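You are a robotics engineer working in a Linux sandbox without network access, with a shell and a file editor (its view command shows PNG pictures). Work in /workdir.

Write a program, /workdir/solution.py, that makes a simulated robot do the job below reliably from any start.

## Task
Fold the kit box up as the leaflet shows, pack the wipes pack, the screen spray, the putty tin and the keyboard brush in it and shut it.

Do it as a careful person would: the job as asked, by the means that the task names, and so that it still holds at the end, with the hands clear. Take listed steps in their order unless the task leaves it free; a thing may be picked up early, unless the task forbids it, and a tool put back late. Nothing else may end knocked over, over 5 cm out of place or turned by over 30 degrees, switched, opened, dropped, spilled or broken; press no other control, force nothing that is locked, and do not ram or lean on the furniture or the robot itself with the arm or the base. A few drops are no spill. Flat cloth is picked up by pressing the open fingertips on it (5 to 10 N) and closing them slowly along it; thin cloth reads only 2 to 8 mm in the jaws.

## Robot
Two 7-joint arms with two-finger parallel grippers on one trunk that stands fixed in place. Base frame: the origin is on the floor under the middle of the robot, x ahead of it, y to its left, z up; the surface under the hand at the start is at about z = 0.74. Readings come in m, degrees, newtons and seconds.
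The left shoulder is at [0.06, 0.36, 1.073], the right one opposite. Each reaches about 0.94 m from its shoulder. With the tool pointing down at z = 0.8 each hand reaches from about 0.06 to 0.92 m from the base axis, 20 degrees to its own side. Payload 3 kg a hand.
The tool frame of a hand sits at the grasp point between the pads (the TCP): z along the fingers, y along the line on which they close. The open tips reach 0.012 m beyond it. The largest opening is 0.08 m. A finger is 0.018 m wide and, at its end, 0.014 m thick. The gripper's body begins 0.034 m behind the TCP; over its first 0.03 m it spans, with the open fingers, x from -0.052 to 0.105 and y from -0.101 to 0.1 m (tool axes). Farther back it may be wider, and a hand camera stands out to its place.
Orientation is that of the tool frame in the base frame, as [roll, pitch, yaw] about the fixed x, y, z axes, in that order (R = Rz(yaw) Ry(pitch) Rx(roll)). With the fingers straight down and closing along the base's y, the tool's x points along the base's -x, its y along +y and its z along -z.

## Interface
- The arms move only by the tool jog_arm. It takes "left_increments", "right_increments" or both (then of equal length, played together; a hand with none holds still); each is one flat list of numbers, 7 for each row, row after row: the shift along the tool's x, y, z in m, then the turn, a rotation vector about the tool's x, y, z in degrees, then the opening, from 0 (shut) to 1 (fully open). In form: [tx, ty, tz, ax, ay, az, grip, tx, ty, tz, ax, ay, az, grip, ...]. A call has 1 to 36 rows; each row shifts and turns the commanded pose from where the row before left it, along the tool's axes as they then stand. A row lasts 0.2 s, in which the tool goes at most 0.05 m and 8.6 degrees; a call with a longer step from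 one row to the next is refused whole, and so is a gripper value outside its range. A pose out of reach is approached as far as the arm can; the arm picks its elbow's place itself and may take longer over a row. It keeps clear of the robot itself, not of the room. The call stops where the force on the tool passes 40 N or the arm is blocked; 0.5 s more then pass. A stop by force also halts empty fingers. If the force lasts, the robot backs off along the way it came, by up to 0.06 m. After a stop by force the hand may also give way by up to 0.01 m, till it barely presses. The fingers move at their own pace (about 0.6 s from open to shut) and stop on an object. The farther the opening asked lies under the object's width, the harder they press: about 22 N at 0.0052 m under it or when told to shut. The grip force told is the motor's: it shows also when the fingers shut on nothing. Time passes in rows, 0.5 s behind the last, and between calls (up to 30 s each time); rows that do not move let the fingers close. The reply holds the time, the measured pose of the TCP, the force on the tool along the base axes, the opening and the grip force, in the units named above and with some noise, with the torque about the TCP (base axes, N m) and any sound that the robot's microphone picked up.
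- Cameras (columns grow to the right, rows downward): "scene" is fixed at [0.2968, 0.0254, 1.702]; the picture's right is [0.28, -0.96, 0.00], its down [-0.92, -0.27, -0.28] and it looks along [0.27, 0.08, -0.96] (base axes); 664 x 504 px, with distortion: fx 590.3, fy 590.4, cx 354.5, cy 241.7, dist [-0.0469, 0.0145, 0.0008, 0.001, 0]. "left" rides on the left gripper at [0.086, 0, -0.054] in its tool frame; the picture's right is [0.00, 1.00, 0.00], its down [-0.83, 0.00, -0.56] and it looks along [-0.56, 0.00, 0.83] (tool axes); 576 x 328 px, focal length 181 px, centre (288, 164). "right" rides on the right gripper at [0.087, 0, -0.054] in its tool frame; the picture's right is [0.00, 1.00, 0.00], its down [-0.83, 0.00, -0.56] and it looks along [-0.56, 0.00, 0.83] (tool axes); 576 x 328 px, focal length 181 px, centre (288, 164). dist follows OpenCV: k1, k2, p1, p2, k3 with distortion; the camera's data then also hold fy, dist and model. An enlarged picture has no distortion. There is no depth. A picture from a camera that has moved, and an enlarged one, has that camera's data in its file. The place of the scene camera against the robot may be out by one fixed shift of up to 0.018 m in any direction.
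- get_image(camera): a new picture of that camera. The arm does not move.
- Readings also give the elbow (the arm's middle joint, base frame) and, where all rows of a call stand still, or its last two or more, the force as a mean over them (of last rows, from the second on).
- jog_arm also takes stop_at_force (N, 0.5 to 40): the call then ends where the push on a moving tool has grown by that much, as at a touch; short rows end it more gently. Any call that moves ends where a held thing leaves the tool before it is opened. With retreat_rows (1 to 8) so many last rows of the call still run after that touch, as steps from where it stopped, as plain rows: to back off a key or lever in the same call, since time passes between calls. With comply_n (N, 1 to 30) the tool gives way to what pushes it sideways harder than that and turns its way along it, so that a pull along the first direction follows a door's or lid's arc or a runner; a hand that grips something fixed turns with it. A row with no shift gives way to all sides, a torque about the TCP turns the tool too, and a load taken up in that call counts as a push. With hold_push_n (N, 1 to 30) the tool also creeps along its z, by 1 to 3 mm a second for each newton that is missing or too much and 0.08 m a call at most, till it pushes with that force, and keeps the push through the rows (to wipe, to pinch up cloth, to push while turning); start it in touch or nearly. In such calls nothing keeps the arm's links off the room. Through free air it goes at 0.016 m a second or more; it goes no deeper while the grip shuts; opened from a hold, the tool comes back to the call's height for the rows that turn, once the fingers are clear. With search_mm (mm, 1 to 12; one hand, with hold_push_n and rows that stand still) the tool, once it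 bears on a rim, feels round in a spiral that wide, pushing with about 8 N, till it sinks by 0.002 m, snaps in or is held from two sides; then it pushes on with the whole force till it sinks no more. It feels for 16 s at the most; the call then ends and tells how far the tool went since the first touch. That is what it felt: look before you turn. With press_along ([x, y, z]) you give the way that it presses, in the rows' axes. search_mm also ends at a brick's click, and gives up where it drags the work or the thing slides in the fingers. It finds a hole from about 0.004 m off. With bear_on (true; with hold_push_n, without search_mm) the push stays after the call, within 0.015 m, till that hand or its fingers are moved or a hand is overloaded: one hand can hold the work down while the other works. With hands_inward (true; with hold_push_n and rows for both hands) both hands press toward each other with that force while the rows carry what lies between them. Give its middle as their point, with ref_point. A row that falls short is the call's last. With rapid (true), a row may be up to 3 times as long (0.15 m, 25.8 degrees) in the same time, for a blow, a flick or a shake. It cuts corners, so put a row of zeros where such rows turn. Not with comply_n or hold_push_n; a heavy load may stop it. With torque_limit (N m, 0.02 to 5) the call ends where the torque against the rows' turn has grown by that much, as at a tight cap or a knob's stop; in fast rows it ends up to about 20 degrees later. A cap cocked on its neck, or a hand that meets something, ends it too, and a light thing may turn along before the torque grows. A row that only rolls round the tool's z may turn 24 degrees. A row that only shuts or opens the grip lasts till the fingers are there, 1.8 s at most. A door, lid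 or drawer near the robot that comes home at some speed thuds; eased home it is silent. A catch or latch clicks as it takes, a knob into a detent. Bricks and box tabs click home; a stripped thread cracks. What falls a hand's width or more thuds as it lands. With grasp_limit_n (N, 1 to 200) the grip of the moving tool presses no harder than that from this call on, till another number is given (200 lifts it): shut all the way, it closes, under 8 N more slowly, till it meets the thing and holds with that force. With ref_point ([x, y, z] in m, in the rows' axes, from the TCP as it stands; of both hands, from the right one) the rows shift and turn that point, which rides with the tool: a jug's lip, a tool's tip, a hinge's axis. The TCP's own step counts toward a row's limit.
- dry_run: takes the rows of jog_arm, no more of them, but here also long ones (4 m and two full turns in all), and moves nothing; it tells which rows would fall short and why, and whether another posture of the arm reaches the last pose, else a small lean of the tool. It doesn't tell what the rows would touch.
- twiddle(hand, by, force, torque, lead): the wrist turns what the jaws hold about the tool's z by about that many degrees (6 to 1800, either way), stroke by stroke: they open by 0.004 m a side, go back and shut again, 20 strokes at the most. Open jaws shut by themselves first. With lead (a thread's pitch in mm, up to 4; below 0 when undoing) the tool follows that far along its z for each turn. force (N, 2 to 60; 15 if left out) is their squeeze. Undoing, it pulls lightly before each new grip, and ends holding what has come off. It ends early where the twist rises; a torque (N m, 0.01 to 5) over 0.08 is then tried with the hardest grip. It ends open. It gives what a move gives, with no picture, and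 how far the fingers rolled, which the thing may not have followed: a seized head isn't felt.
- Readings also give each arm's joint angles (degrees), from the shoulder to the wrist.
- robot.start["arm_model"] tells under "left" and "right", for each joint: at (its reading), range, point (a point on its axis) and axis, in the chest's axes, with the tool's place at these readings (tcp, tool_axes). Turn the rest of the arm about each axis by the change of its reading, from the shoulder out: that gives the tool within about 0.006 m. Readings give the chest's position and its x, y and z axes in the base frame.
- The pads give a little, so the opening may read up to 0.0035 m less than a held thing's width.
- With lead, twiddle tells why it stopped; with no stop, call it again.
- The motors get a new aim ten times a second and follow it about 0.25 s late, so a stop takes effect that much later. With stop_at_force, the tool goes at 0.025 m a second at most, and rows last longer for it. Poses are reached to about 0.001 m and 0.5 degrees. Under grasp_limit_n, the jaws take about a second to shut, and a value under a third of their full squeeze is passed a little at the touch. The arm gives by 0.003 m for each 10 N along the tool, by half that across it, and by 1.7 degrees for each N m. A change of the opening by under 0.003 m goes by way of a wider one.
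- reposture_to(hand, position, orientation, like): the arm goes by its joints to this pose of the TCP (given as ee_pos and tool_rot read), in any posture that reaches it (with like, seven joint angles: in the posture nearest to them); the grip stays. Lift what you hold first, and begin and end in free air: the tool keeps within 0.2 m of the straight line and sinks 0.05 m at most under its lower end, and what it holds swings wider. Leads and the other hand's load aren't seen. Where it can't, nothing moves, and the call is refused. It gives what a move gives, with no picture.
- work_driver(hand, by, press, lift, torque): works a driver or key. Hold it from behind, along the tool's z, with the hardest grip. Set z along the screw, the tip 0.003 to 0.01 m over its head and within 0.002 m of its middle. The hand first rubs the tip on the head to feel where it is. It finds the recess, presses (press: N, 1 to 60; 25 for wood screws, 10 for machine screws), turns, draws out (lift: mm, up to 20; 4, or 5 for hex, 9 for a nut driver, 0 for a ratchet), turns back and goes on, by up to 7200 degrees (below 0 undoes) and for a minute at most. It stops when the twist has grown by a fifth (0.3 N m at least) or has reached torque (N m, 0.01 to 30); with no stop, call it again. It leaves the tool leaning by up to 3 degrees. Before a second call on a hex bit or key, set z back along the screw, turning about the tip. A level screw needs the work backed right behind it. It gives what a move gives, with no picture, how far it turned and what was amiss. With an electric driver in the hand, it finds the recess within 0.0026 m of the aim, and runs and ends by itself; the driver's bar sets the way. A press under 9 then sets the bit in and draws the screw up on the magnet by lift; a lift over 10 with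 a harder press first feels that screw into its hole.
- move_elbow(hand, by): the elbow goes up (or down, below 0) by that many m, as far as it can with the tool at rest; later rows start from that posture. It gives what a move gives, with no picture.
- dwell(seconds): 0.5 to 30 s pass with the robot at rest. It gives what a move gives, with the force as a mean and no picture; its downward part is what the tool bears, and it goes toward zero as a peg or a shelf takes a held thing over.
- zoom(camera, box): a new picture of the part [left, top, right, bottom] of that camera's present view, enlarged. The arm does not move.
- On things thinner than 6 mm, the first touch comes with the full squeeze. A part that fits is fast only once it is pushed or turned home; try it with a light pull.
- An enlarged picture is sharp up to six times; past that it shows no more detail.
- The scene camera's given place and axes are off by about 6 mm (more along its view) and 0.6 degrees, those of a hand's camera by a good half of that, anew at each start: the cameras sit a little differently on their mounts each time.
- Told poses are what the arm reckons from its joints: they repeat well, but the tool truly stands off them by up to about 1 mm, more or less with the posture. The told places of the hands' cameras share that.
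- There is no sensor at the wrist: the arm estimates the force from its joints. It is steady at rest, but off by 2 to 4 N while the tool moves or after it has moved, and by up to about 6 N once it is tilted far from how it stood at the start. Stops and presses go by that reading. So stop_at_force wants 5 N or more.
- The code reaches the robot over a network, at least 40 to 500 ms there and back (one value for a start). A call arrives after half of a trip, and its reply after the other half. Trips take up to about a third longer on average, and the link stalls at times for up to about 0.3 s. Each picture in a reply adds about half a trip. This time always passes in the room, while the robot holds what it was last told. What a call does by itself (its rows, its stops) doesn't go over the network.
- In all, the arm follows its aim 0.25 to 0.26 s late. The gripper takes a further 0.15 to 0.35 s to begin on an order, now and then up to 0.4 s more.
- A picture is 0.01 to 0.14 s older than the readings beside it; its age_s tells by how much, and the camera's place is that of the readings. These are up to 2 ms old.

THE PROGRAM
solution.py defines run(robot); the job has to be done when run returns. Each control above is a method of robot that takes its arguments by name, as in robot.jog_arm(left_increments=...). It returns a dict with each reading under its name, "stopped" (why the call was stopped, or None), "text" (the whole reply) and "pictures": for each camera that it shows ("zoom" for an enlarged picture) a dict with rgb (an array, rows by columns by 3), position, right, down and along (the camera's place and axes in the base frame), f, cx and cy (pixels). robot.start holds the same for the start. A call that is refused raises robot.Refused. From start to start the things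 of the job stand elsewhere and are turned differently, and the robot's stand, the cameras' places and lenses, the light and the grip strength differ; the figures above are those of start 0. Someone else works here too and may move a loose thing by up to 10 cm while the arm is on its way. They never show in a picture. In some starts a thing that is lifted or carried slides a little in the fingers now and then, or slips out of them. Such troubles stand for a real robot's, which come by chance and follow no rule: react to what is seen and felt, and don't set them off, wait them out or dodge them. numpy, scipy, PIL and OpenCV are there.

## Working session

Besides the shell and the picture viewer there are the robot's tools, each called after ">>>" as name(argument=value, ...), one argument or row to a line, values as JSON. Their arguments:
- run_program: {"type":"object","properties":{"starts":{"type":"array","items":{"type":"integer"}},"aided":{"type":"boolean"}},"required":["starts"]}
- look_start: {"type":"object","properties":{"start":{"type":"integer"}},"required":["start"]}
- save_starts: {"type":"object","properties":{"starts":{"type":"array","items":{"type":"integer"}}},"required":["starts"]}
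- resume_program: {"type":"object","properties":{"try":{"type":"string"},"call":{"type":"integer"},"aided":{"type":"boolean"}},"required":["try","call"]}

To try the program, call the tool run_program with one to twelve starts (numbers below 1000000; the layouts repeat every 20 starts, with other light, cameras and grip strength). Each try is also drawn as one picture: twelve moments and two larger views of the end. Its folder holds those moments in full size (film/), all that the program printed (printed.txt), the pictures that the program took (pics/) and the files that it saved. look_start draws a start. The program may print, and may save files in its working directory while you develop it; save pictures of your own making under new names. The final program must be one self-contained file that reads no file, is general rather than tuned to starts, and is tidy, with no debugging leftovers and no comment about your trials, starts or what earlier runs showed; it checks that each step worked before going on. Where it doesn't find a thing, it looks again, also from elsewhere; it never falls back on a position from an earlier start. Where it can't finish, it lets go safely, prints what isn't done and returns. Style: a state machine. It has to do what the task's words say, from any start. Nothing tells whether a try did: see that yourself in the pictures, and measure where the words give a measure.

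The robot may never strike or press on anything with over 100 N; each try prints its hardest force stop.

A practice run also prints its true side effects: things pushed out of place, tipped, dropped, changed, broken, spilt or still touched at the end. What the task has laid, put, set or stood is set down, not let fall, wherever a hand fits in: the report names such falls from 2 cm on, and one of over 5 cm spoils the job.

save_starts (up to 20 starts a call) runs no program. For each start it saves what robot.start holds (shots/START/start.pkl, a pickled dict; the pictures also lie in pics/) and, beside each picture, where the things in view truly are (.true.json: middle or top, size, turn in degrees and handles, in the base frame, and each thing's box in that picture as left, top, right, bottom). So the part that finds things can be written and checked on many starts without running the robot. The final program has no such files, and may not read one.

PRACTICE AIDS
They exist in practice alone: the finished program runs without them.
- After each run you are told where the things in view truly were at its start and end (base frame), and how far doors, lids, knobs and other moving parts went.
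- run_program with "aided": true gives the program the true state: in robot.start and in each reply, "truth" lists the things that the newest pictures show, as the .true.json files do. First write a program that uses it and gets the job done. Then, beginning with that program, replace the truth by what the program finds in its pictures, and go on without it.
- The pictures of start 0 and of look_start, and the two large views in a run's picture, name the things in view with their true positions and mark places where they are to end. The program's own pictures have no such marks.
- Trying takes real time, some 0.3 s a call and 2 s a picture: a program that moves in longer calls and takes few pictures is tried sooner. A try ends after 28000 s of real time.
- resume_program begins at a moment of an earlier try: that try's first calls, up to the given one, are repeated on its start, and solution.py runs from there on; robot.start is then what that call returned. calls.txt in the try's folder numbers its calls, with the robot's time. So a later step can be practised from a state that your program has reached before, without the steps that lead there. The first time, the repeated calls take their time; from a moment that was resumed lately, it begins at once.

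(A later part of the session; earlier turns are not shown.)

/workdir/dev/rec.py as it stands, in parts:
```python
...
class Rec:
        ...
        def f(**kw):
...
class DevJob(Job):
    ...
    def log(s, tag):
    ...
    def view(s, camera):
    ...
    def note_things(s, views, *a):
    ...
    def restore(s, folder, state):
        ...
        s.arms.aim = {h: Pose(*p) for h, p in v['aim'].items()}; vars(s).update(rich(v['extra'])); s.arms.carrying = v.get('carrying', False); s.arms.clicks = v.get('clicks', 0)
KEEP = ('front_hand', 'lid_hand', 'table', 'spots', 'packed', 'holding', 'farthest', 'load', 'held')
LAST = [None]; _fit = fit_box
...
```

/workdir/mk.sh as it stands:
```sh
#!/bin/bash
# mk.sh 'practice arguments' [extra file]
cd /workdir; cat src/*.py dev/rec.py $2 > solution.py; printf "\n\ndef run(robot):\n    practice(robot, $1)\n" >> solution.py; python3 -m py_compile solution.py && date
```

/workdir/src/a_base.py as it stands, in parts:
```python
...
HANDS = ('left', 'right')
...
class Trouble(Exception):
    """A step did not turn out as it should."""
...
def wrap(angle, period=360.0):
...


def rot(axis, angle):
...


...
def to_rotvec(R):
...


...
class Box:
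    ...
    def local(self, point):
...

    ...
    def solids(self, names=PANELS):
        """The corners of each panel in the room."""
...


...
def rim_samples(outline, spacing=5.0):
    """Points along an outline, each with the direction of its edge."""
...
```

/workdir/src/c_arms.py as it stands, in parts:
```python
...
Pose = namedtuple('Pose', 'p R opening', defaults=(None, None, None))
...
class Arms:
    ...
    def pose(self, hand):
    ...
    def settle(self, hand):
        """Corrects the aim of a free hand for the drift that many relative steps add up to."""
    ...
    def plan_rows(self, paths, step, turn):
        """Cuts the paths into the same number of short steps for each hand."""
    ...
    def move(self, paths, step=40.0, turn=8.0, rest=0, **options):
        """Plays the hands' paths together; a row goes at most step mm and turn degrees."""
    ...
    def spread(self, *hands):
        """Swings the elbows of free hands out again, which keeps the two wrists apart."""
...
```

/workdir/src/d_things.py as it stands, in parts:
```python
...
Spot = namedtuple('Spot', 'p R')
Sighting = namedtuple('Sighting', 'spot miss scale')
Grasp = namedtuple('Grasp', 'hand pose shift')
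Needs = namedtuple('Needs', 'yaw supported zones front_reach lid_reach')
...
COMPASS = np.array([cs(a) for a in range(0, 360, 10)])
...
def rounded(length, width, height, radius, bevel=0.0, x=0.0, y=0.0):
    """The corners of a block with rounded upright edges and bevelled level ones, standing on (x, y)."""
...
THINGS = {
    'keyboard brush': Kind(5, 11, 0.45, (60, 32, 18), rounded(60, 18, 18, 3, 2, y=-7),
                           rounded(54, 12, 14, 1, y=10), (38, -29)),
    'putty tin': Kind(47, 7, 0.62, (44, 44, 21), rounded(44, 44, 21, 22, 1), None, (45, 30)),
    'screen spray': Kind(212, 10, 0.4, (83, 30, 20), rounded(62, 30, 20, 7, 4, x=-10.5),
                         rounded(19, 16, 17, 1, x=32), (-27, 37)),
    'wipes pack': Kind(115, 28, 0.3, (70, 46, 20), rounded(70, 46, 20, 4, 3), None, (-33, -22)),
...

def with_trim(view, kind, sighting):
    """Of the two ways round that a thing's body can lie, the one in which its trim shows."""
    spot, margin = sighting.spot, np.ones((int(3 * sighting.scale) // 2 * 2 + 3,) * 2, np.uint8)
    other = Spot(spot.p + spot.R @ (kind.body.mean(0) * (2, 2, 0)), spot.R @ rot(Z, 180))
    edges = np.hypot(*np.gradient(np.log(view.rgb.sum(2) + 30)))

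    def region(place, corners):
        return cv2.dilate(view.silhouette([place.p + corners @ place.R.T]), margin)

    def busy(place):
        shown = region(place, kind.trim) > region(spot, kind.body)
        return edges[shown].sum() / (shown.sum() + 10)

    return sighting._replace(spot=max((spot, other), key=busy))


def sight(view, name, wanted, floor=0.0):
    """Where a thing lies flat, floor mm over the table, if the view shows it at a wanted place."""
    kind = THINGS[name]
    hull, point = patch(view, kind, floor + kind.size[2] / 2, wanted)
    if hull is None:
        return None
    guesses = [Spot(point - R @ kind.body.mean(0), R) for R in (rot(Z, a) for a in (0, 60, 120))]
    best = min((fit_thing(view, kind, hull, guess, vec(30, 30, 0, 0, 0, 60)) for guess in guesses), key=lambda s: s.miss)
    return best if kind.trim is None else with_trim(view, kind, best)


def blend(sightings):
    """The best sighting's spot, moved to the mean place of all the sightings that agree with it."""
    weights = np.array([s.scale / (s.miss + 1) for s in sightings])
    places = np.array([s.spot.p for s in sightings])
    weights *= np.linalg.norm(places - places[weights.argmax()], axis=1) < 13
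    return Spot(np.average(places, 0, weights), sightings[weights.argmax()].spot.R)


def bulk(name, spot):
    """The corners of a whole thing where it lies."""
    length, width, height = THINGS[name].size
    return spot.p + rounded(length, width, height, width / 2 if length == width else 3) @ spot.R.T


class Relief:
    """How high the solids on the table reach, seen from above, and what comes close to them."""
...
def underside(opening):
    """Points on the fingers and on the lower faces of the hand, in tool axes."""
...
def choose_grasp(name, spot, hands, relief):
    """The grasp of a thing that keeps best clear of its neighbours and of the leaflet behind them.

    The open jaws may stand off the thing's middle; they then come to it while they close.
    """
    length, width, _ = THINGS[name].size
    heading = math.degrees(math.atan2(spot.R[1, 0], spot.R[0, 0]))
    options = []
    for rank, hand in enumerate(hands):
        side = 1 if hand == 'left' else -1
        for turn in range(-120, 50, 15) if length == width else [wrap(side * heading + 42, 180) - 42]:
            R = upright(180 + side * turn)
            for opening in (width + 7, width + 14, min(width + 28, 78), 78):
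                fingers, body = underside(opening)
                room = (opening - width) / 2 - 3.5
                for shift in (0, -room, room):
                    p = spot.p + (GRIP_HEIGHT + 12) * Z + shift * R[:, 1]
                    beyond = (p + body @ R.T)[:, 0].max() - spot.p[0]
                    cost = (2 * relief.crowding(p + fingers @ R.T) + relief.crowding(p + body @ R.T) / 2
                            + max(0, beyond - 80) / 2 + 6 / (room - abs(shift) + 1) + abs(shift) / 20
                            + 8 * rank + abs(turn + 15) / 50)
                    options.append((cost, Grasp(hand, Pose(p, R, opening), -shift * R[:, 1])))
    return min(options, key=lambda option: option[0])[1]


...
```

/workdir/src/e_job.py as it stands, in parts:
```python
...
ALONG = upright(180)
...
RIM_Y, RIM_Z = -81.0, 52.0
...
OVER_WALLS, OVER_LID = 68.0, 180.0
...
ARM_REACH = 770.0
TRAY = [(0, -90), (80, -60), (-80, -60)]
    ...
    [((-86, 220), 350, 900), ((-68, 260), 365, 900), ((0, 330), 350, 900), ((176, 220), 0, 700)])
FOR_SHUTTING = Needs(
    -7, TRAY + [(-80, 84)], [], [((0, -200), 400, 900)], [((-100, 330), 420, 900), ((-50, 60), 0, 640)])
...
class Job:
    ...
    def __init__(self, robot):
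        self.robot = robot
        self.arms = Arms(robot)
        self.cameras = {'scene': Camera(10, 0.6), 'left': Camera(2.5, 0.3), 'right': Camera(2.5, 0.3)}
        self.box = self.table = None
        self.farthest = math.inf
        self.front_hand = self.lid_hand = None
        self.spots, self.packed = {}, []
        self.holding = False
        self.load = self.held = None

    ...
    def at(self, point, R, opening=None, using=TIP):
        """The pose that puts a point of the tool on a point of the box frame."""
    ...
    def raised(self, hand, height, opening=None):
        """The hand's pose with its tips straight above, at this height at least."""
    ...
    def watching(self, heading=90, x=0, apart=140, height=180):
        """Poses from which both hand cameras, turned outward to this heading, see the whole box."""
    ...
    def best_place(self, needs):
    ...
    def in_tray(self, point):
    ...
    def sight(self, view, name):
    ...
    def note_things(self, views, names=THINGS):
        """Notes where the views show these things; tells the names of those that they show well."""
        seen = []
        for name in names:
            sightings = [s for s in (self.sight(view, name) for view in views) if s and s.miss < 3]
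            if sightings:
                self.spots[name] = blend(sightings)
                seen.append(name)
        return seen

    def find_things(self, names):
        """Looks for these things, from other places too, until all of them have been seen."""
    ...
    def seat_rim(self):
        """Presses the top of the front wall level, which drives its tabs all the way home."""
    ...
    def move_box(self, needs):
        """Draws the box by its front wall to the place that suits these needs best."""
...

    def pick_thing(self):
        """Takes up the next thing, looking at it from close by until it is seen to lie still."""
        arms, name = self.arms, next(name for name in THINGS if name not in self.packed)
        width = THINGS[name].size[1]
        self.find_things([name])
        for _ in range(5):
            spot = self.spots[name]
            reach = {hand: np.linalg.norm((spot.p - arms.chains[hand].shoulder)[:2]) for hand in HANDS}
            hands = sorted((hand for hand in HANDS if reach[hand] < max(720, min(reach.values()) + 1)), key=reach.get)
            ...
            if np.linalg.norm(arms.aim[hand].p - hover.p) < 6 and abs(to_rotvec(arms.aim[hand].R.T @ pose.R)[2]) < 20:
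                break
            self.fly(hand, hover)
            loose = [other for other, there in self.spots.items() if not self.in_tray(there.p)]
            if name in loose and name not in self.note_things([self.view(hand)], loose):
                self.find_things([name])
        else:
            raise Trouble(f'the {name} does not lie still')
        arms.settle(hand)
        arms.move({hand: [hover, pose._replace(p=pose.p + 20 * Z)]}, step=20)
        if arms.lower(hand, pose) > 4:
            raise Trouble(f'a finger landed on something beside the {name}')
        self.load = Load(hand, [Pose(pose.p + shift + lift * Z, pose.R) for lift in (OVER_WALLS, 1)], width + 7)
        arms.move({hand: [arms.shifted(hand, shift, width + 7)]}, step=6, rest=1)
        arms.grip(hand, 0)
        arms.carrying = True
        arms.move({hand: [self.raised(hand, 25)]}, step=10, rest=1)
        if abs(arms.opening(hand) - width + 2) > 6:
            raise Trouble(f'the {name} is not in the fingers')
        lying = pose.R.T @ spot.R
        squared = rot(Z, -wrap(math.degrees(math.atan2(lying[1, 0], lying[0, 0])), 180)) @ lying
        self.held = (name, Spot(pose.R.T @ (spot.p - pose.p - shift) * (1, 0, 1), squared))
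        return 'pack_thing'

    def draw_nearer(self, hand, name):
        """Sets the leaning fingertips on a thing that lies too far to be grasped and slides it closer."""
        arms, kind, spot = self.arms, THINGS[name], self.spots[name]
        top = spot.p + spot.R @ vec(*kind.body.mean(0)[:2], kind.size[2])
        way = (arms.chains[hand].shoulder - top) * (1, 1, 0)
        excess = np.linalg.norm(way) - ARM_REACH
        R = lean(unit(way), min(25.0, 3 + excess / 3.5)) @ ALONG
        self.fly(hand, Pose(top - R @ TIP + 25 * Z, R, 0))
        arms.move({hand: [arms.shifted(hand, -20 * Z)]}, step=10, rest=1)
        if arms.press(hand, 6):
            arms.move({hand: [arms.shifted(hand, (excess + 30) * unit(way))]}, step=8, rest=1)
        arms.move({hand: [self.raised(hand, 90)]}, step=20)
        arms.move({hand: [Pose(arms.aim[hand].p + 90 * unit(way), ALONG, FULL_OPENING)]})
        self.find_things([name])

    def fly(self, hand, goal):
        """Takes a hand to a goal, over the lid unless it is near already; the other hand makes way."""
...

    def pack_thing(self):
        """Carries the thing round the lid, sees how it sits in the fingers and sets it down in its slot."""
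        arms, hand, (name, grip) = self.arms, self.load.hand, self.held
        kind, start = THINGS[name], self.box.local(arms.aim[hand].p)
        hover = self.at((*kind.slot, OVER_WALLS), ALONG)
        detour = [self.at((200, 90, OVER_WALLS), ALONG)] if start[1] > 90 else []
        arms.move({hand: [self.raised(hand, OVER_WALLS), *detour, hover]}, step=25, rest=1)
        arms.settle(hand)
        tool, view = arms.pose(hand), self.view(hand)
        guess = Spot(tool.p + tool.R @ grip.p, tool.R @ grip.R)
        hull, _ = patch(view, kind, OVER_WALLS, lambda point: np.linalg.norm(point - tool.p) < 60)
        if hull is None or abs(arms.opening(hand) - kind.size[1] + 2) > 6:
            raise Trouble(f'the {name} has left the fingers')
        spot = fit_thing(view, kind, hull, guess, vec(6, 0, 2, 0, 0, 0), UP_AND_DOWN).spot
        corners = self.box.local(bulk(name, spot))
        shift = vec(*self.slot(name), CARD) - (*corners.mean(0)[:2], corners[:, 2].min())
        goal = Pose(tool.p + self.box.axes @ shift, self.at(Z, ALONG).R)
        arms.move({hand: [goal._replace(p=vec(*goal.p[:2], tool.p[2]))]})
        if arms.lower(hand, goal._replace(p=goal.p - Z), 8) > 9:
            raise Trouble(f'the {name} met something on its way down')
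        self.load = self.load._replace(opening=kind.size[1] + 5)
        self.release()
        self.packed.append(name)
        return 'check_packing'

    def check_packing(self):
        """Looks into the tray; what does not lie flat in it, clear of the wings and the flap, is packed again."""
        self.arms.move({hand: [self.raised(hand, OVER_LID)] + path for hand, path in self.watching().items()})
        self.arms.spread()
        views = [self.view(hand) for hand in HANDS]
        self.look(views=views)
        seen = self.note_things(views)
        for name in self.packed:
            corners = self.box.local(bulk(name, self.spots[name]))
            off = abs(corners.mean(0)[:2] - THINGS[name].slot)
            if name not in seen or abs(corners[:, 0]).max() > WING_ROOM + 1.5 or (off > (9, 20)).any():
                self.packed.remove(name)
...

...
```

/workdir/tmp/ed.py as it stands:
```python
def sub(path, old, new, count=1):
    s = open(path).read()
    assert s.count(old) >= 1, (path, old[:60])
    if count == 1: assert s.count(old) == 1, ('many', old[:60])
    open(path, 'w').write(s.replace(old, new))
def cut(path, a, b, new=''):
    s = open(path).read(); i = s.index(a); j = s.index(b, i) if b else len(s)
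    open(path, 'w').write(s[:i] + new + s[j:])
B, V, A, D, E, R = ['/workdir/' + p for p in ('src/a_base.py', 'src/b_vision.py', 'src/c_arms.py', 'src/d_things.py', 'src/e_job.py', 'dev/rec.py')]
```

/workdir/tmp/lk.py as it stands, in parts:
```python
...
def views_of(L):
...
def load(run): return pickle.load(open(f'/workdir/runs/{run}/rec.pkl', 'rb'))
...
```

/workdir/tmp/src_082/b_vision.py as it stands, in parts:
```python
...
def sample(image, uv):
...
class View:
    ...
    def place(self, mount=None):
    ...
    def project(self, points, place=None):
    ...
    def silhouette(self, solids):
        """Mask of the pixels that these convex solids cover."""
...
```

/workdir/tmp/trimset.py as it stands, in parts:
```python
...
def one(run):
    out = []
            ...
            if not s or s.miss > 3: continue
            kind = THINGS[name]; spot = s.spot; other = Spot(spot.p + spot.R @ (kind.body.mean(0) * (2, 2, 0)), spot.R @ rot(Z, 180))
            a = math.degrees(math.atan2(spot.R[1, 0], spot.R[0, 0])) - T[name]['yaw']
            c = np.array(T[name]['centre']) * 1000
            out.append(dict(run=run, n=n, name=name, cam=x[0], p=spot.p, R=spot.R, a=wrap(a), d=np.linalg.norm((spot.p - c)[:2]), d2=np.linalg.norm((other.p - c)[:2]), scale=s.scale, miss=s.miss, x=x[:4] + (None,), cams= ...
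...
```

```bash
cd /workdir && cat > tmp/t.py <<'EOF'
import pickle, numpy as np
d = pickle.load(open('/workdir/tmp/trim2.pkl','rb'))
for e in d:
    g,b = e['s']['q20']; 
    if g <= b*1.3: print(e['run'], e['n'], e['st'], e['cam'], e['name'][:3], 'tray' if e['tray'] else '', f"sc{e['scale']:.2f} m{e['miss']:.1f} a{e['a']:.0f} d{e['d']:.0f}/{e['d2']:.0f}", *[f'{k}:{v[0]:.3f}/{v[1]:.3f}' for k,v in e['s'].items()])
for nm in ('scr','key'):
  s = np.array([e['s']['q20'] for e in d if e['name'].startswith(nm) and not e['tray']]); print(np.percentile(s,[5,25,50,75,95],axis=0).round(3).T)
EOF
python3 tmp/t.py | cut -c1-190 | awk 'NR<=70'
```

```text
077_start30 4 survey left scr  sc0.93 m1.3 a91 d3/20 q20:0.000/0.010 q35:0.000/0.012 q50:0.000/0.014 io:0.105/0.037 old:1.000/0.000
078_start16 11 survey left scr  sc1.02 m0.4 a89 d3/22 q20:0.000/0.009 q35:0.083/0.011 q50:0.175/0.013 io:0.710/0.015 old:1.000/0.000
081_start1 129 make_room right scr  sc0.69 m1.2 a95 d2/19 q20:0.000/0.015 q35:0.091/0.020 q50:0.125/0.038 io:0.082/0.024 old:1.000/0.000
081_start3 14 survey left key  sc0.52 m0.9 a-7 d8/6 q20:0.000/0.070 q35:0.000/0.096 q50:0.000/0.119 io:0.073/0.077 old:1.000/0.000
082_start1 264 pick_thing@249 left key  sc0.37 m0.8 a2 d5/11 q20:0.000/0.113 q35:0.000/0.147 q50:0.000/0.162 io:0.000/0.043 old:1.000/0.000
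082_start1 276 pick_thing@249 left key  sc0.38 m1.1 a-2 d5/11 q20:0.000/0.106 q35:0.000/0.130 q50:0.000/0.166 io:0.000/0.072 old:1.000/0.000
082_start3 14 survey left key  sc0.52 m1.0 a-5 d8/7 q20:0.000/0.071 q35:0.000/0.090 q50:0.000/0.118 io:0.079/0.090 old:1.000/0.000
083_start1 290 pick_thing left key  sc0.38 m0.8 a3 d5/10 q20:0.000/0.110 q35:0.000/0.157 q50:0.000/0.187 io:0.000/0.047 old:1.000/0.000
083_start1 303 pick_thing left key  sc0.39 m0.7 a-2 d5/10 q20:0.000/0.120 q35:0.000/0.139 q50:0.000/0.154 io:0.002/0.043 old:1.000/0.000
083_start1 362 check_packing@360 left scr tray sc0.53 m2.4 a101 d7/20 q20:0.039/0.077 q35:0.048/0.143 q50:0.145/0.186 io:0.004/0.202 old:1.000/0.000
083_start1 365 pick_thing@363 left scr tray sc0.53 m2.3 a102 d8/20 q20:0.022/0.079 q35:0.036/0.128 q50:0.177/0.182 io:0.007/0.242 old:1.000/0.000
083_start10 5 survey left scr  sc0.92 m0.5 a89 d2/22 q20:0.000/0.010 q35:0.000/0.012 q50:0.000/0.015 io:0.081/0.033 old:1.000/0.000
083_start12 6 survey right scr  sc0.38 m2.5 a-88 d21/5 q20:0.018/0.020 q35:0.022/0.029 q50:0.035/0.036 io:0.033/0.036 old:0.000/1.000
083_start3 5 survey left key  sc0.35 m1.3 a-6 d13/2 q20:0.172/0.149 q35:0.234/0.190 q50:0.303/0.225 io:0.099/0.031 old:1.000/0.000
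083_start3 14 survey left key  sc0.52 m0.9 a-6 d8/6 q20:0.000/0.058 q35:0.000/0.070 q50:0.000/0.135 io:0.074/0.080 old:1.000/0.000
084_start6 250 pick_thing right key  sc0.50 m2.6 a-10 d4/11 q20:0.037/0.036 q35:0.046/0.038 q50:0.065/0.045 io:0.006/0.065 old:1.000/0.000
084_start6 253 pick_thing right key  sc0.50 m2.4 a-10 d4/12 q20:0.026/0.036 q35:0.052/0.042 q50:0.094/0.044 io:0.052/0.072 old:1.000/0.000
085_start10 5 survey left scr  sc0.91 m0.5 a89 d2/22 q20:0.000/0.011 q35:0.000/0.012 q50:0.000/0.014 io:0.065/0.031 old:1.000/0.000
085_start10 12 survey right scr  sc0.43 m2.0 a-92 d18/3 q20:0.000/0.070 q35:0.000/0.081 q50:0.000/0.097 io:0.001/0.039 old:0.000/1.000
085_start10 308 check_packing@306 left key tray sc0.47 m1.3 a-1 d10/4 q20:0.213/0.168 q35:0.260/0.178 q50:0.303/0.197 io:0.249/0.099 old:1.000/0.000
085_start10 311 pick_thing@309 left key tray sc0.47 m1.1 a179 d6/8 q20:0.199/0.166 q35:0.210/0.178 q50:0.247/0.340 io:0.066/0.117 old:0.000/1.000
085_start12 155 make_room right scr  sc0.32 m2.4 a-122 d24/7 q20:0.050/0.040 q35:0.059/0.053 q50:0.106/0.121 io:0.115/0.079 old:0.000/1.000
085_start3 14 survey left key  sc0.52 m1.0 a-5 d8/7 q20:0.000/0.073 q35:0.000/0.088 q50:0.000/0.116 io:0.095/0.089 old:1.000/0.000
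085_start3 294 pick_thing@283 left scr  sc1.33 m0.6 a-89 d20/1 q20:0.049/0.071 q35:0.057/0.094 q50:0.065/0.123 io:0.128/0.101 old:0.000/1.000
085_start3 300 pick_thing@283 right key tray sc0.58 m1.8 a-175 d18/5 q20:0.042/0.046 q35:0.059/0.075 q50:0.099/0.114 io:0.182/0.106 old:0.000/1.000
085_start3 304 pick_thing@283 right key tray sc0.61 m1.8 a5 d5/17 q20:0.031/0.037 q35:0.047/0.059 q50:0.057/0.091 io:0.050/0.070 old:1.000/0.000
085_start3 311 pick_thing@283 right key tray sc0.58 m1.7 a-175 d17/5 q20:0.033/0.042 q35:0.051/0.054 q50:0.067/0.112 io:0.119/0.092 old:0.000/1.000
085_start3 315 pick_thing@283 right key tray sc0.60 m1.8 a5 d5/18 q20:0.027/0.034 q35:0.041/0.051 q50:0.066/0.087 io:0.079/0.063 old:1.000/0.000
085_start3 322 pick_thing@283 right key tray sc0.58 m1.7 a4 d5/17 q20:0.031/0.049 q35:0.040/0.074 q50:0.050/0.112 io:0.081/0.089 old:1.000/0.000
085_start3 326 pick_thing@283 right key tray sc0.61 m1.8 a4 d5/18 q20:0.037/0.032 q35:0.049/0.046 q50:0.057/0.071 io:0.091/0.045 old:1.000/0.000
085_start3 338 pick_thing@331 right key tray sc0.61 m1.9 a5 d5/17 q20:0.032/0.041 q35:0.043/0.056 q50:0.062/0.096 io:0.110/0.124 old:1.000/0.000
085_start3 345 pick_thing@331 right key tray sc0.59 m1.8 a-176 d17/4 q20:0.025/0.042 q35:0.052/0.058 q50:0.079/0.102 io:0.110/0.118 old:0.000/1.000
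085_start3 349 pick_thing@331 right key tray sc0.61 m2.0 a-175 d17/5 q20:0.029/0.037 q35:0.038/0.056 q50:0.044/0.106 io:0.090/0.100 old:0.000/1.000
085_start3 356 pick_thing@331 right key tray sc0.59 m2.0 a5 d4/17 q20:0.035/0.039 q35:0.046/0.057 q50:0.058/0.099 io:0.076/0.166 old:1.000/0.000
085_start3 360 pick_thing@331 right key tray sc0.61 m1.9 a5 d4/17 q20:0.030/0.041 q35:0.041/0.054 q50:0.053/0.089 io:0.102/0.015 old:1.000/0.000
085_start3 367 pick_thing@331 right key tray sc0.59 m1.6 a-176 d17/4 q20:0.034/0.048 q35:0.042/0.073 q50:0.051/0.105 io:0.095/0.080 old:0.000/1.000
085_start3 371 pick_thing@331 right key tray sc0.61 m1.6 a-176 d17/4 q20:0.029/0.041 q35:0.052/0.059 q50:0.057/0.120 io:0.053/0.058 old:0.000/1.000
085_start3 378 pick_thing@331 right key tray sc0.59 m1.5 a4 d5/17 q20:0.039/0.048 q35:0.052/0.074 q50:0.075/0.096 io:0.108/0.074 old:1.000/0.000
085_start3 382 pick_thing@331 right key tray sc0.61 m1.8 a-175 d17/4 q20:0.034/0.044 q35:0.052/0.059 q50:0.060/0.119 io:0.071/0.076 old:0.000/1.000
085_start3 389 pick_thing@331 right key tray sc0.59 m1.5 a-177 d17/4 q20:0.033/0.028 q35:0.038/0.051 q50:0.046/0.119 io:0.049/0.122 old:0.000/1.000
085_start3 393 pick_thing@331 right key tray sc0.61 m1.7 a6 d5/18 q20:0.038/0.040 q35:0.047/0.057 q50:0.060/0.107 io:0.096/0.042 old:1.000/0.000
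085_start3 405 pick_thing@398 right key tray sc0.61 m1.9 a-174 d17/5 q20:0.025/0.047 q35:0.040/0.059 q50:0.051/0.096 io:0.106/0.109 old:0.000/1.000
085_start3 412 pick_thing@398 right key tray sc0.59 m1.7 a-176 d17/5 q20:0.031/0.037 q35:0.043/0.061 q50:0.055/0.101 io:0.115/0.123 old:0.000/1.000
085_start3 416 pick_thing@398 right key tray sc0.61 m1.8 a6 d5/18 q20:0.034/0.041 q35:0.049/0.054 q50:0.058/0.089 io:0.084/0.069 old:1.000/0.000
085_start3 423 pick_thing@398 right key tray sc0.59 m1.7 a-176 d17/4 q20:0.032/0.050 q35:0.042/0.076 q50:0.053/0.114 io:0.075/0.095 old:0.000/1.000
085_start3 427 pick_thing@398 right key tray sc0.61 m1.8 a6 d4/17 q20:0.036/0.041 q35:0.042/0.054 q50:0.053/0.080 io:0.064/0.079 old:1.000/0.000
085_start3 434 pick_thing@398 right key tray sc0.59 m1.9 a-177 d17/4 q20:0.026/0.059 q35:0.034/0.088 q50:0.043/0.109 io:0.128/0.088 old:0.000/1.000
085_start3 438 pick_thing@398 right key tray sc0.61 m1.8 a6 d5/18 q20:0.030/0.035 q35:0.038/0.044 q50:0.048/0.089 io:0.057/0.063 old:1.000/0.000
085_start3 446 pick_thing@398 right key tray sc0.59 m1.7 a-177 d17/4 q20:0.026/0.048 q35:0.037/0.063 q50:0.045/0.103 io:0.063/0.152 old:0.000/1.000
085_start3 450 pick_thing@398 right key tray sc0.61 m1.9 a5 d5/17 q20:0.024/0.032 q35:0.032/0.042 q50:0.043/0.088 io:0.035/0.093 old:1.000/0.000
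085_start3 457 pick_thing@398 right key tray sc0.59 m1.8 a-177 d17/5 q20:0.027/0.037 q35:0.034/0.066 q50:0.042/0.115 io:0.070/0.169 old:0.000/1.000
085_start5 165 make_room right key  sc0.62 m1.0 a-178 d15/1 q20:0.014/0.012 q35:0.016/0.014 q50:0.017/0.015 io:0.029/0.018 old:0.000/1.000
[[0.025 0.062 0.079 0.098 0.222]
 [0.006 0.008 0.011 0.015 0.03 ]]
[[0.07  0.439 0.626 0.698 0.818]
 [0.008 0.014 0.022 0.035 0.096]]
```

```bash
cd /workdir && cp -r src tmp/src_085 && cat > tmp/e1.py <<'EOF'
exec(open('/workdir/tmp/ed.py').read())
sub(D, "Sighting = namedtuple('Sighting', 'spot miss scale')", "Sighting = namedtuple('Sighting', 'spot miss scale facing', defaults=(0 * X,))")
sub(D, "Grasp = namedtuple('Grasp', 'hand pose shift')", "Grasp = namedtuple('Grasp', 'hand pose shift tight')")
sub(D, "                         rounded(19, 16, 17, 1, x=32), (-27, 37)),", "                         np.array([(x, 8 * c, 10 + 8 * s) for x in (21, 41.5) for c, s in COMPASS[::3]]), (-27, 37)),")
cut(D, "def with_trim(view, kind, sighting):", "def sight(view", '''def turned_round(kind, spot):
    """The other way round that a thing can lie with its body in the same place."""
    return Spot(spot.p + spot.R @ (kind.body.mean(0) * (2, 2, 0)), spot.R @ rot(Z, 180))


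def trim_contrast(view, kind, spot, scale):
    """How clearly four fifths of the outline of a thing's trim show, or NaN if it is out of sight."""
    outline = cv2.convexHull(np.float32(view.project(spot.p + kind.trim @ spot.R.T)))[:, 0]
    points, directions = rim_samples(outline, 0.5)
    normals = directions[:, 1::-1] * (1, -1) * (1.5 + 2 * scale)
    lines = points[:, None, :2] + normals[:, None] * np.linspace(-1, 1, 9)[:, None]
    body = cv2.dilate(view.silhouette([spot.p + kind.body @ spot.R.T]), np.ones((3, 3), np.uint8))
    shown = sample(view.free * (1 - body), lines).min(1) > 0.99
    if shown.mean() < 0.15:
        return math.nan
    light = sample(np.log(view.rgb.sum(2) + 30), lines[shown])
    return np.percentile(abs(light[:, 2:] - light[:, :-2]).max(1), 20)


''')
sub(D, '''    return best if kind.trim is None else with_trim(view, kind, best)
''', '''    if kind.trim is None or best.miss > 3:
        return best
    this, other = (trim_contrast(view, kind, spot, best.scale) + 0.01
                   for spot in (best.spot, turned_round(kind, best.spot)))
    return best._replace(facing=np.nan_to_num(math.log(this / other)) * best.spot.R[:, 0])
''')
cut(D, "def blend(sightings):", "def bulk(name", '''def blend(kind, sightings, facing):
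    """The best sighting's spot, turned to face this way, at the mean place of those that agree with it."""
    spots = [s.spot if s.spot.R[:, 0] @ facing >= 0 else turned_round(kind, s.spot) for s in sightings]
    weights, places = np.array([s.scale / (s.miss + 1) for s in sightings]), np.array([spot.p for spot in spots])
    weights *= np.linalg.norm(places - places[weights.argmax()], axis=1) < 13
    return Spot(np.average(places, 0, weights), spots[weights.argmax()].R)


''')
sub(D, '''                    cost = (2 * relief.crowding(p + fingers @ R.T) + relief.crowding(p + body @ R.T) / 2
                            + max(0, beyond - 80) / 2 + 6 / (room - abs(shift) + 1) + abs(shift) / 20
                            + 8 * rank + abs(turn + 15) / 50)
                    options.append((cost, Grasp(hand, Pose(p, R, opening), -shift * R[:, 1])))
''', '''                    low, high = (relief.crowding(p + points @ R.T) for points in (fingers, body))
                    cost = (2 * low + high + max(0, beyond - 80) / 2 + 6 / (room - abs(shift) + 1)
                            + abs(shift) / 20 + 8 * rank + abs(turn + 15) / 50)
                    options.append((cost, Grasp(hand, Pose(p, R, opening), -shift * R[:, 1], low > 35 or high > 15)))
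''')
sub(E, '''                self.spots[name] = blend(sightings)
''', '''                self.facing[name] = 0.7 * self.facing[name] + sum(s.facing for s in sightings)
                self.spots[name] = blend(THINGS[name], sightings, self.facing[name])
''')
sub(E, '''        self.spots, self.packed = {}, []
''', '''        self.spots, self.facing = {}, dict.fromkeys(THINGS, 0 * X)
        self.packed, self.cleared = [], []
''')
sub(E, '''FOR_SHUTTING = Needs(''', '''FOR_PICKING = Needs(
    12, TRAY + [(-80, 84)], [(115, -120, 100), (200, 60, 370)],
    [((0, -81), 380, 900), ((40, 35), 0, 720)], [((0, 210), 370, 900), ((40, -30), 0, 720)])
FOR_SHUTTING = Needs(''')
cut(E, "    def pick_thing(self):", "        arms.settle(hand)\n        arms.move({hand: [hover", '''    def plan_grasp(self, name):
        """The best grasp of a thing where it was last seen, with a hand that reaches it if either does."""
        spot = self.spots[name]
        reach = {hand: self.reach(hand, spot.p) for hand in HANDS}
        hands = sorted((hand for hand in HANDS if reach[hand] < max(720, min(reach.values()) + 1)), key=reach.get)
        relief = Relief(self.box.solids() + [bulk(other, s) for other, s in self.spots.items() if other != name])
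        return choose_grasp(name, spot, hands, relief)

    def reach(self, hand, point):
        return np.linalg.norm((point - self.arms.chains[hand].shoulder)[:2])

    def pick_thing(self):
        """Takes up the next thing, looking at it from close by until it is seen to lie still."""
        arms = self.arms
        name = min((name for name in THINGS if name not in self.packed), key=lambda name: self.plan_grasp(name).tight)
        width = THINGS[name].size[1]
        self.find_things([name])
        for _ in range(6):
            spot, (hand, pose, shift, tight) = self.spots[name], self.plan_grasp(name)
            if self.reach(hand, spot.p) > ARM_REACH:
                self.draw_nearer(hand, name)
                continue
            if tight and self.cleared.count(name) < 2 and not self.in_tray(spot.p):
                self.cleared.append(name)
                return 'clear_way'
            hover = pose._replace(p=pose.p + 55 * Z)
            if np.linalg.norm(arms.aim[hand].p - hover.p) < 6 and abs(to_rotvec(arms.aim[hand].R.T @ pose.R)[2]) < 20:
                break
            self.fly(hand, hover)
            loose = [other for other, there in self.spots.items() if not self.in_tray(there.p)]
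            if name in loose and name not in self.note_things([self.view(hand)], loose):
                self.find_things([name])
        else:
            raise Trouble(f'the {name} does not lie still')
''')
sub(E, '''        arms.carrying = True
''', '''        arms.carrying, self.facing[name] = True, 0 * X
''')
sub(E, '''    def draw_nearer(self, hand, name):''', '''    def clear_way(self):
        """Draws the box away from a thing that lies too close to it to be grasped."""
        self.overlook()
        self.move_box(FOR_PICKING)
        self.arms.move({self.front_hand: [self.at((0, RIM_Y, 100), ALONG)]})
        self.seat_rim()
        return 'check_packing'

    def overlook(self):
        """Takes both hands over the raised lid to where they see the whole box."""
        self.arms.move({hand: [self.raised(hand, OVER_LID)] + path for hand, path in self.watching().items()})
        self.arms.spread()

    def draw_nearer(self, hand, name):''')
sub(E, '''        self.arms.move({hand: [self.raised(hand, OVER_LID)] + path for hand, path in self.watching().items()})
        self.arms.spread()
        views = [''', '''        self.overlook()
        views = [''')
sub(E, '''        kind, start = THINGS[name], self.box.local(arms.aim[hand].p)
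        hover = self.at((*kind.slot, OVER_WALLS), ALONG)
        detour = [self.at((200, 90, OVER_WALLS), ALONG)] if start[1] > 90 else []
        arms.move({hand: [self.raised(hand, OVER_WALLS), *detour, hover]}, step=25, rest=1)
''', '''        kind = THINGS[name]
        arms.move({hand: self.way_to_slot(hand, name, grip)}, step=25, rest=1)
''')
sub(E, '''    def pack_thing(self):''', '''    def way_to_slot(self, hand, name, grip):
        """The path to over a thing's slot that keeps clearest of the lid: straight, round it or over it."""
        lifted, hover = self.raised(hand, OVER_WALLS), self.at((*THINGS[name].slot, OVER_WALLS), ALONG)
        x, y, _ = self.box.local(lifted.p)
        paths = [[lifted, hover]]
        for out in (150, 175, 200):
            paths.append([lifted, lifted._replace(p=lifted.p + max(0, out - x) * self.box.axes @ X),
                          self.at((out, min(y, 60), OVER_WALLS), ALONG), hover])
        paths.append([self.raised(hand, OVER_LID), self.at((*THINGS[name].slot, OVER_LID), ALONG), hover])
        relief, points = Relief(self.box.solids()), np.concatenate([*underside(50), bulk(name, grip)])

        def crowding(path):
            poses = self.arms.plan_rows({hand: path}, 10, 8)[hand]
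            return max(relief.crowding(pose.p + points @ pose.R.T) for pose in poses
                       if pose.p[2] > lifted.p[2] - 1 and np.linalg.norm((pose.p - lifted.p)[:2]) > 5 or pose is poses[-1])

        return min(paths, key=crowding)

    def pack_thing(self):''')
sub(R, "'farthest', 'load', 'held')", "'farthest', 'load', 'held', 'facing', 'cleared')")
EOF
python3 tmp/e1.py && cat > tmp/trimev2.py <<'EOF'
exec(open('/workdir/tmp/lk.py').read().split("if __name__")[0])
data = pickle.load(open('/workdir/tmp/trim.pkl', 'rb')); mem = {}; res = {}
for e in data:
    kind = THINGS[e['name']]; v = views_of(dict(seen=[e['x']], cams=e['cams']))[0]
    spot = Spot(e['p'], e['R']); other = turned_round(kind, spot)
    ok = abs(wrap(e['a'] - (90 if 'spray' in e['name'] else 0))) < 90
    g, b = [trim_contrast(v, kind, s, e['scale']) + 0.01 for s in ((spot, other) if ok else (other, spot))]
    lead = np.nan_to_num(math.log(g / b)); res.setdefault((e['name'], e['tray']), []).append(lead)
    k = (e['run'], e['name'], e['tray']); mem[k] = 0.7 * mem.get(k, 0) + lead
    if mem[k] < 0.3: print(k, e['n'], e['cam'], round(lead, 2), round(mem[k], 2))
for k, v in res.items(): v = np.array(v); print(k, len(v), (v < 0).sum(), (v == 0).sum(), np.percentile(v, [0, 5, 25, 50, 75]))
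EOF
python3 tmp/trimev2.py | tail -40
```

```text
('077_start30', 'screen spray', np.False_) 1 scene 0.0 0.0
('077_start30', 'screen spray', np.False_) 4 left 0.0 0.0
('077_start30', 'screen spray', np.False_) 5 right 0.0 0.0
('079_start16', 'keyboard brush', np.True_) 247 left 0.0 0.0
('081_start17', 'keyboard brush', np.True_) 243 left 0.0 0.0
('082_start0', 'keyboard brush', np.True_) 248 left 0.0 0.0
('082_start1', 'keyboard brush', np.True_) 292 left 0.0 0.0
('082_start12', 'keyboard brush', np.False_) 14 left 0.0 0.0
('082_start17', 'keyboard brush', np.True_) 256 left 0.0 0.0
('083_start1', 'keyboard brush', np.True_) 320 left 0.0 0.0
('083_start1', 'screen spray', np.True_) 362 left -0.62 -0.62
('083_start12', 'keyboard brush', np.False_) 14 left 0.0 0.0
('084_start6', 'keyboard brush', np.True_) 271 left 0.0 0.0
('085_start10', 'keyboard brush', np.True_) 286 left 0.0 0.0
('085_start3', 'keyboard brush', np.True_) 260 left 0.0 0.0
('085_start5', 'keyboard brush', np.True_) 296 left 0.0 0.0
('screen spray', np.False_) 276 1 53 [-0.3  0.   0.9  1.4  1.6]
('keyboard brush', np.False_) 234 0 95 [0.  0.  0.  2.7 3.1]
('keyboard brush', np.True_) 265 24 79 [-0.7 -0.2  0.   1.4  2.1]
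('screen spray', np.True_) 47 2 0 [-1.   0.5  1.9  2.2  2.5]
```

```bash
cd /workdir && cat > tmp/e1.py <<'EOF'
exec(open('/workdir/tmp/ed.py').read())
cut(E, "            poses = self.arms.plan_rows({hand: path}, 10, 8)[hand]", "        return min(paths, key=crowding)", '''            poses = self.arms.plan_rows({hand: path}, 10, 8)[hand]
            return sum(relief.crowding(pose.p + points @ pose.R.T) for pose in poses)

''')
sub(E, '''        self.packed.append(name)
        return 'check_packing\'''', '''        self.packed.append(name)
        self.facing[name] = 3 * spot.R[:, 0]
        return 'check_packing\'''')
EOF
python3 tmp/e1.py; cat > tmp/t.py <<'EOF'
exec(open('/workdir/tmp/lk.py').read().split("if __name__")[0])
exec(open('/workdir/dev/rec.py').read())
class Fake:
    Refused = Exception
for run in sys.argv[1:]:
    R = load(run); f = Fake(); f.start = R['start']
    for k, s in R['snaps'].items():
        if k.startswith(('pack_thing', 'pick_thing')):
            j = DevJob(f); j.restore(run, k)
            if k.startswith('pack'):
                t = time.time(); path = j.way_to_slot(j.load.hand, *j.held)
                print(run, k, j.held[0], j.box.local(j.arms.aim[j.load.hand].p), [j.box.local(p.p).round().tolist() for p in path], round(time.time() - t, 2))
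            else:
                t = time.time(); print(run, k, [(n[:3], j.box.local(j.spots[n].p)[:2].round().tolist(), g.hand[0], round(g.pose.opening), bool(g.tight)) for n in THINGS for g in [j.plan_grasp(n)]], round(time.time() - t, 2))
    j.restore(run, 'end'); g = j.best_place(FOR_PICKING); print('   place', j.box.x, j.box.y, j.box.yaw, g and (g.x, g.y, g.yaw))
EOF
python3 tmp/t.py 085_start3 085_start5 085_start10 085_start12 | cut -c1-260
```

```text
085_start3 pick_thing [('key', [199.0, -133.0], 'r', 78, False), ('put', [69.0, -142.0], 'r', 78, False), ('scr', [198.0, 230.0], 'l', 58, False), ('wip', [210.0, 128.0], 'l', 78, False)] 0.4
085_start3 pack_thing keyboard brush [ 196.3 -131.6   37. ] [[196.0, -132.0, 80.0], [38.0, -29.0, 80.0]] 0.1
085_start3 pick_thing@261 [('key', [40.0, -32.0], 'r', 39, False), ('put', [68.0, -140.0], 'r', 78, False), ('scr', [218.0, 232.0], 'l', 58, False), ('wip', [209.0, 128.0], 'l', 78, False)] 0.38
085_start3 pack_thing@274 putty tin [  67.7 -140.9   37. ] [[68.0, -141.0, 80.0], [45.0, 30.0, 80.0]] 0.1
085_start3 pick_thing@283 [('key', [39.0, -34.0], 'r', 78, False), ('put', [46.0, 29.0], 'r', 78, False), ('scr', [219.0, 229.0], 'l', 58, False), ('wip', [209.0, 125.0], 'l', 78, False)] 0.38
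085_start3 pick_thing@331 [('key', [39.0, -34.0], 'r', 78, False), ('put', [46.0, 29.0], 'r', 78, False), ('scr', [146.0, 206.0], 'l', 58, True), ('wip', [209.0, 125.0], 'l', 78, False)] 0.43
085_start3 pick_thing@398 [('key', [39.0, -34.0], 'r', 78, False), ('put', [45.0, 29.0], 'r', 78, False), ('scr', [145.0, 206.0], 'l', 58, True), ('wip', [209.0, 125.0], 'l', 78, False)] 0.29
   place 428.72642374406786 -123.94606754717884 8.911685062281578 (np.float64(390.0), np.float64(-195.21913992320356), np.float64(22.0))
085_start5 pick_thing [('key', [255.0, 72.0], 'r', 78, False), ('put', [179.0, -5.0], 'r', 78, False), ('scr', [245.0, 352.0], 'l', 78, False), ('wip', [227.0, 230.0], 'l', 78, False)] 0.25
085_start5 pack_thing keyboard brush [253.5  72.7  37. ] [[253.0, 73.0, 80.0], [38.0, -29.0, 80.0]] 0.06
085_start5 pick_thing@297 [('key', [41.0, -29.0], 'r', 39, False), ('put', [179.0, -3.0], 'r', 78, False), ('scr', [244.0, 353.0], 'l', 78, False), ('wip', [227.0, 230.0], 'l', 78, False)] 0.24
085_start5 pack_thing@309 putty tin [178.4  -2.9  37. ] [[178.0, -3.0, 80.0], [45.0, 30.0, 80.0]] 0.06
085_start5 pick_thing@318 [('key', [41.0, -33.0], 'r', 39, False), ('put', [47.0, 29.0], 'r', 78, False), ('scr', [248.0, 352.0], 'l', 78, False), ('wip', [229.0, 226.0], 'l', 78, False)] 0.27
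085_start5 pick_thing@342 [('key', [40.0, -32.0], 'r', 39, True), ('put', [46.0, 29.0], 'r', 78, False), ('scr', [243.0, 327.0], 'l', 78, False), ('wip', [228.0, 226.0], 'l', 78, False)] 0.26
085_start5 pick_thing@366 [('key', [40.0, -32.0], 'r', 46, True), ('put', [46.0, 29.0], 'r', 78, False), ('scr', [244.0, 327.0], 'l', 78, False), ('wip', [228.0, 226.0], 'l', 78, False)] 0.26
   place 424.79719123975326 -107.83586239732342 -0.5494515164215843 (np.float64(420.0), np.float64(-106.45009099215702), np.float64(12.0))
085_start10 pick_thing [('key', [195.0, 181.0], 'l', 46, False), ('put', [186.0, -64.0], 'r', 78, False), ('scr', [89.0, 437.0], 'l', 78, False), ('wip', [180.0, 259.0], 'l', 60, True)] 0.31
085_start10 pack_thing keyboard brush [195.9 184.1  37. ] [[196.0, 184.0, 80.0], [200.0, 184.0, 80.0], [200.0, 60.0, 80.0], [38.0, -29.0, 80.0]] 0.06
085_start10 pick_thing@287 [('key', [37.0, -30.0], 'r', 39, False), ('put', [186.0, -59.0], 'r', 78, False), ('scr', [88.0, 439.0], 'l', 78, False), ('wip', [181.0, 261.0], 'l', 78, True)] 0.26
085_start10 pack_thing@300 putty tin [186.5 -56.2  37. ] [[187.0, -56.0, 80.0], [45.0, 30.0, 80.0]] 0.06
085_start10 pick_thing@309 [('key', [37.0, -37.0], 'r', 78, False), ('put', [48.0, 33.0], 'r', 78, False), ('scr', [92.0, 440.0], 'l', 78, False), ('wip', [182.0, 259.0], 'l', 78, True)] 0.27
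085_start10 pack_thing@321 screen spray [ 90.4 437.5  37. ] [[90.0, 438.0, 192.0], [-27.0, 37.0, 192.0], [-27.0, 37.0, 80.0]] 0.07
   place 432.01053813010725 -180.9940638866794 4.328037182078348 (np.float64(410.0), np.float64(-195.9510874763355), np.float64(14.0))
085_start12 pick_thing [('key', [202.0, 299.0], 'r', 78, False), ('put', [249.0, 202.0], 'r', 78, False), ('scr', [318.0, -176.0], 'l', 78, False), ('wip', [222.0, 26.0], 'l', 78, False)] 0.25
085_start12 pack_thing keyboard brush [200.3 300.2  37. ] [[200.0, 300.0, 192.0], [38.0, -29.0, 192.0], [38.0, -29.0, 80.0]] 0.07
085_start12 pick_thing@285 [('key', [37.0, -29.0], 'l', 39, False), ('put', [250.0, 204.0], 'r', 78, False), ('scr', [319.0, -176.0], 'l', 78, False), ('wip', [223.0, 25.0], 'l', 78, False)] 0.24
085_start12 pack_thing@297 putty tin [248.4 205.3  37. ] [[248.0, 205.0, 80.0], [248.0, 205.0, 80.0], [150.0, 60.0, 80.0], [45.0, 30.0, 80.0]] 0.06
085_start12 pick_thing@306 [('key', [37.0, -31.0], 'l', 39, True), ('put', [45.0, 29.0], 'l', 78, False), ('scr', [317.0, -179.0], 'l', 78, False), ('wip', [223.0, 22.0], 'l', 78, False)] 0.26
085_start12 pack_thing@318 screen spray [ 317.3 -176.4   37. ] [[317.0, -176.0, 80.0], [-27.0, 37.0, 80.0]] 0.07
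085_start12 pick_thing@327 [('key', [37.0, -30.0], 'l', 39, True), ('put', [45.0, 29.0], 'l', 51, False), ('scr', [-26.0, 41.0], 'l', 78, False), ('wip', [223.0, 22.0], 'l', 78, False)] 0.26
085_start12 pack_thing@339 wipes pack [222.9  22.5  37. ] [[223.0, 22.0, 80.0], [-33.0, -22.0, 80.0]] 0.06
   place 507.55049501709124 146.2905974123941 8.095315196719497 (np.float64(504.0), np.float64(148.07930553804022), np.float64(-12.0))
```

```bash
cd /workdir && cat > tmp/e1.py <<'EOF'
exec(open('/workdir/tmp/ed.py').read())
sub(E, "            return sum(relief.crowding(pose.p + points @ pose.R.T) for pose in poses)", "            return sum(max(0, relief.crowding(pose.p + points @ pose.R.T) - 4) for pose in poses)")
EOF
python3 tmp/e1.py; python3 tmp/t.py 085_start10 085_start12 | grep pack_ | cut -c1-260; ./mk.sh "tries=3"
```

```text
085_start10 pack_thing keyboard brush [195.9 184.1  37. ] [[196.0, 184.0, 80.0], [196.0, 184.0, 80.0], [175.0, 60.0, 80.0], [38.0, -29.0, 80.0]] 0.1
085_start10 pack_thing@300 putty tin [186.5 -56.2  37. ] [[187.0, -56.0, 80.0], [45.0, 30.0, 80.0]] 0.07
085_start10 pack_thing@321 screen spray [ 90.4 437.5  37. ] [[90.0, 438.0, 192.0], [-27.0, 37.0, 192.0], [-27.0, 37.0, 80.0]] 0.09
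085_start12 pack_thing keyboard brush [200.3 300.2  37. ] [[200.0, 300.0, 80.0], [200.0, 300.0, 80.0], [200.0, 60.0, 80.0], [38.0, -29.0, 80.0]] 0.09
085_start12 pack_thing@297 putty tin [248.4 205.3  37. ] [[248.0, 205.0, 80.0], [248.0, 205.0, 80.0], [150.0, 60.0, 80.0], [45.0, 30.0, 80.0]] 0.08
085_start12 pack_thing@318 screen spray [ 317.3 -176.4   37. ] [[317.0, -176.0, 80.0], [-27.0, 37.0, 80.0]] 0.07
085_start12 pack_thing@339 wipes pack [222.9  22.5  37. ] [[223.0, 22.0, 80.0], [-33.0, -22.0, 80.0]] 0.07
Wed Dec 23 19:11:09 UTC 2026
```

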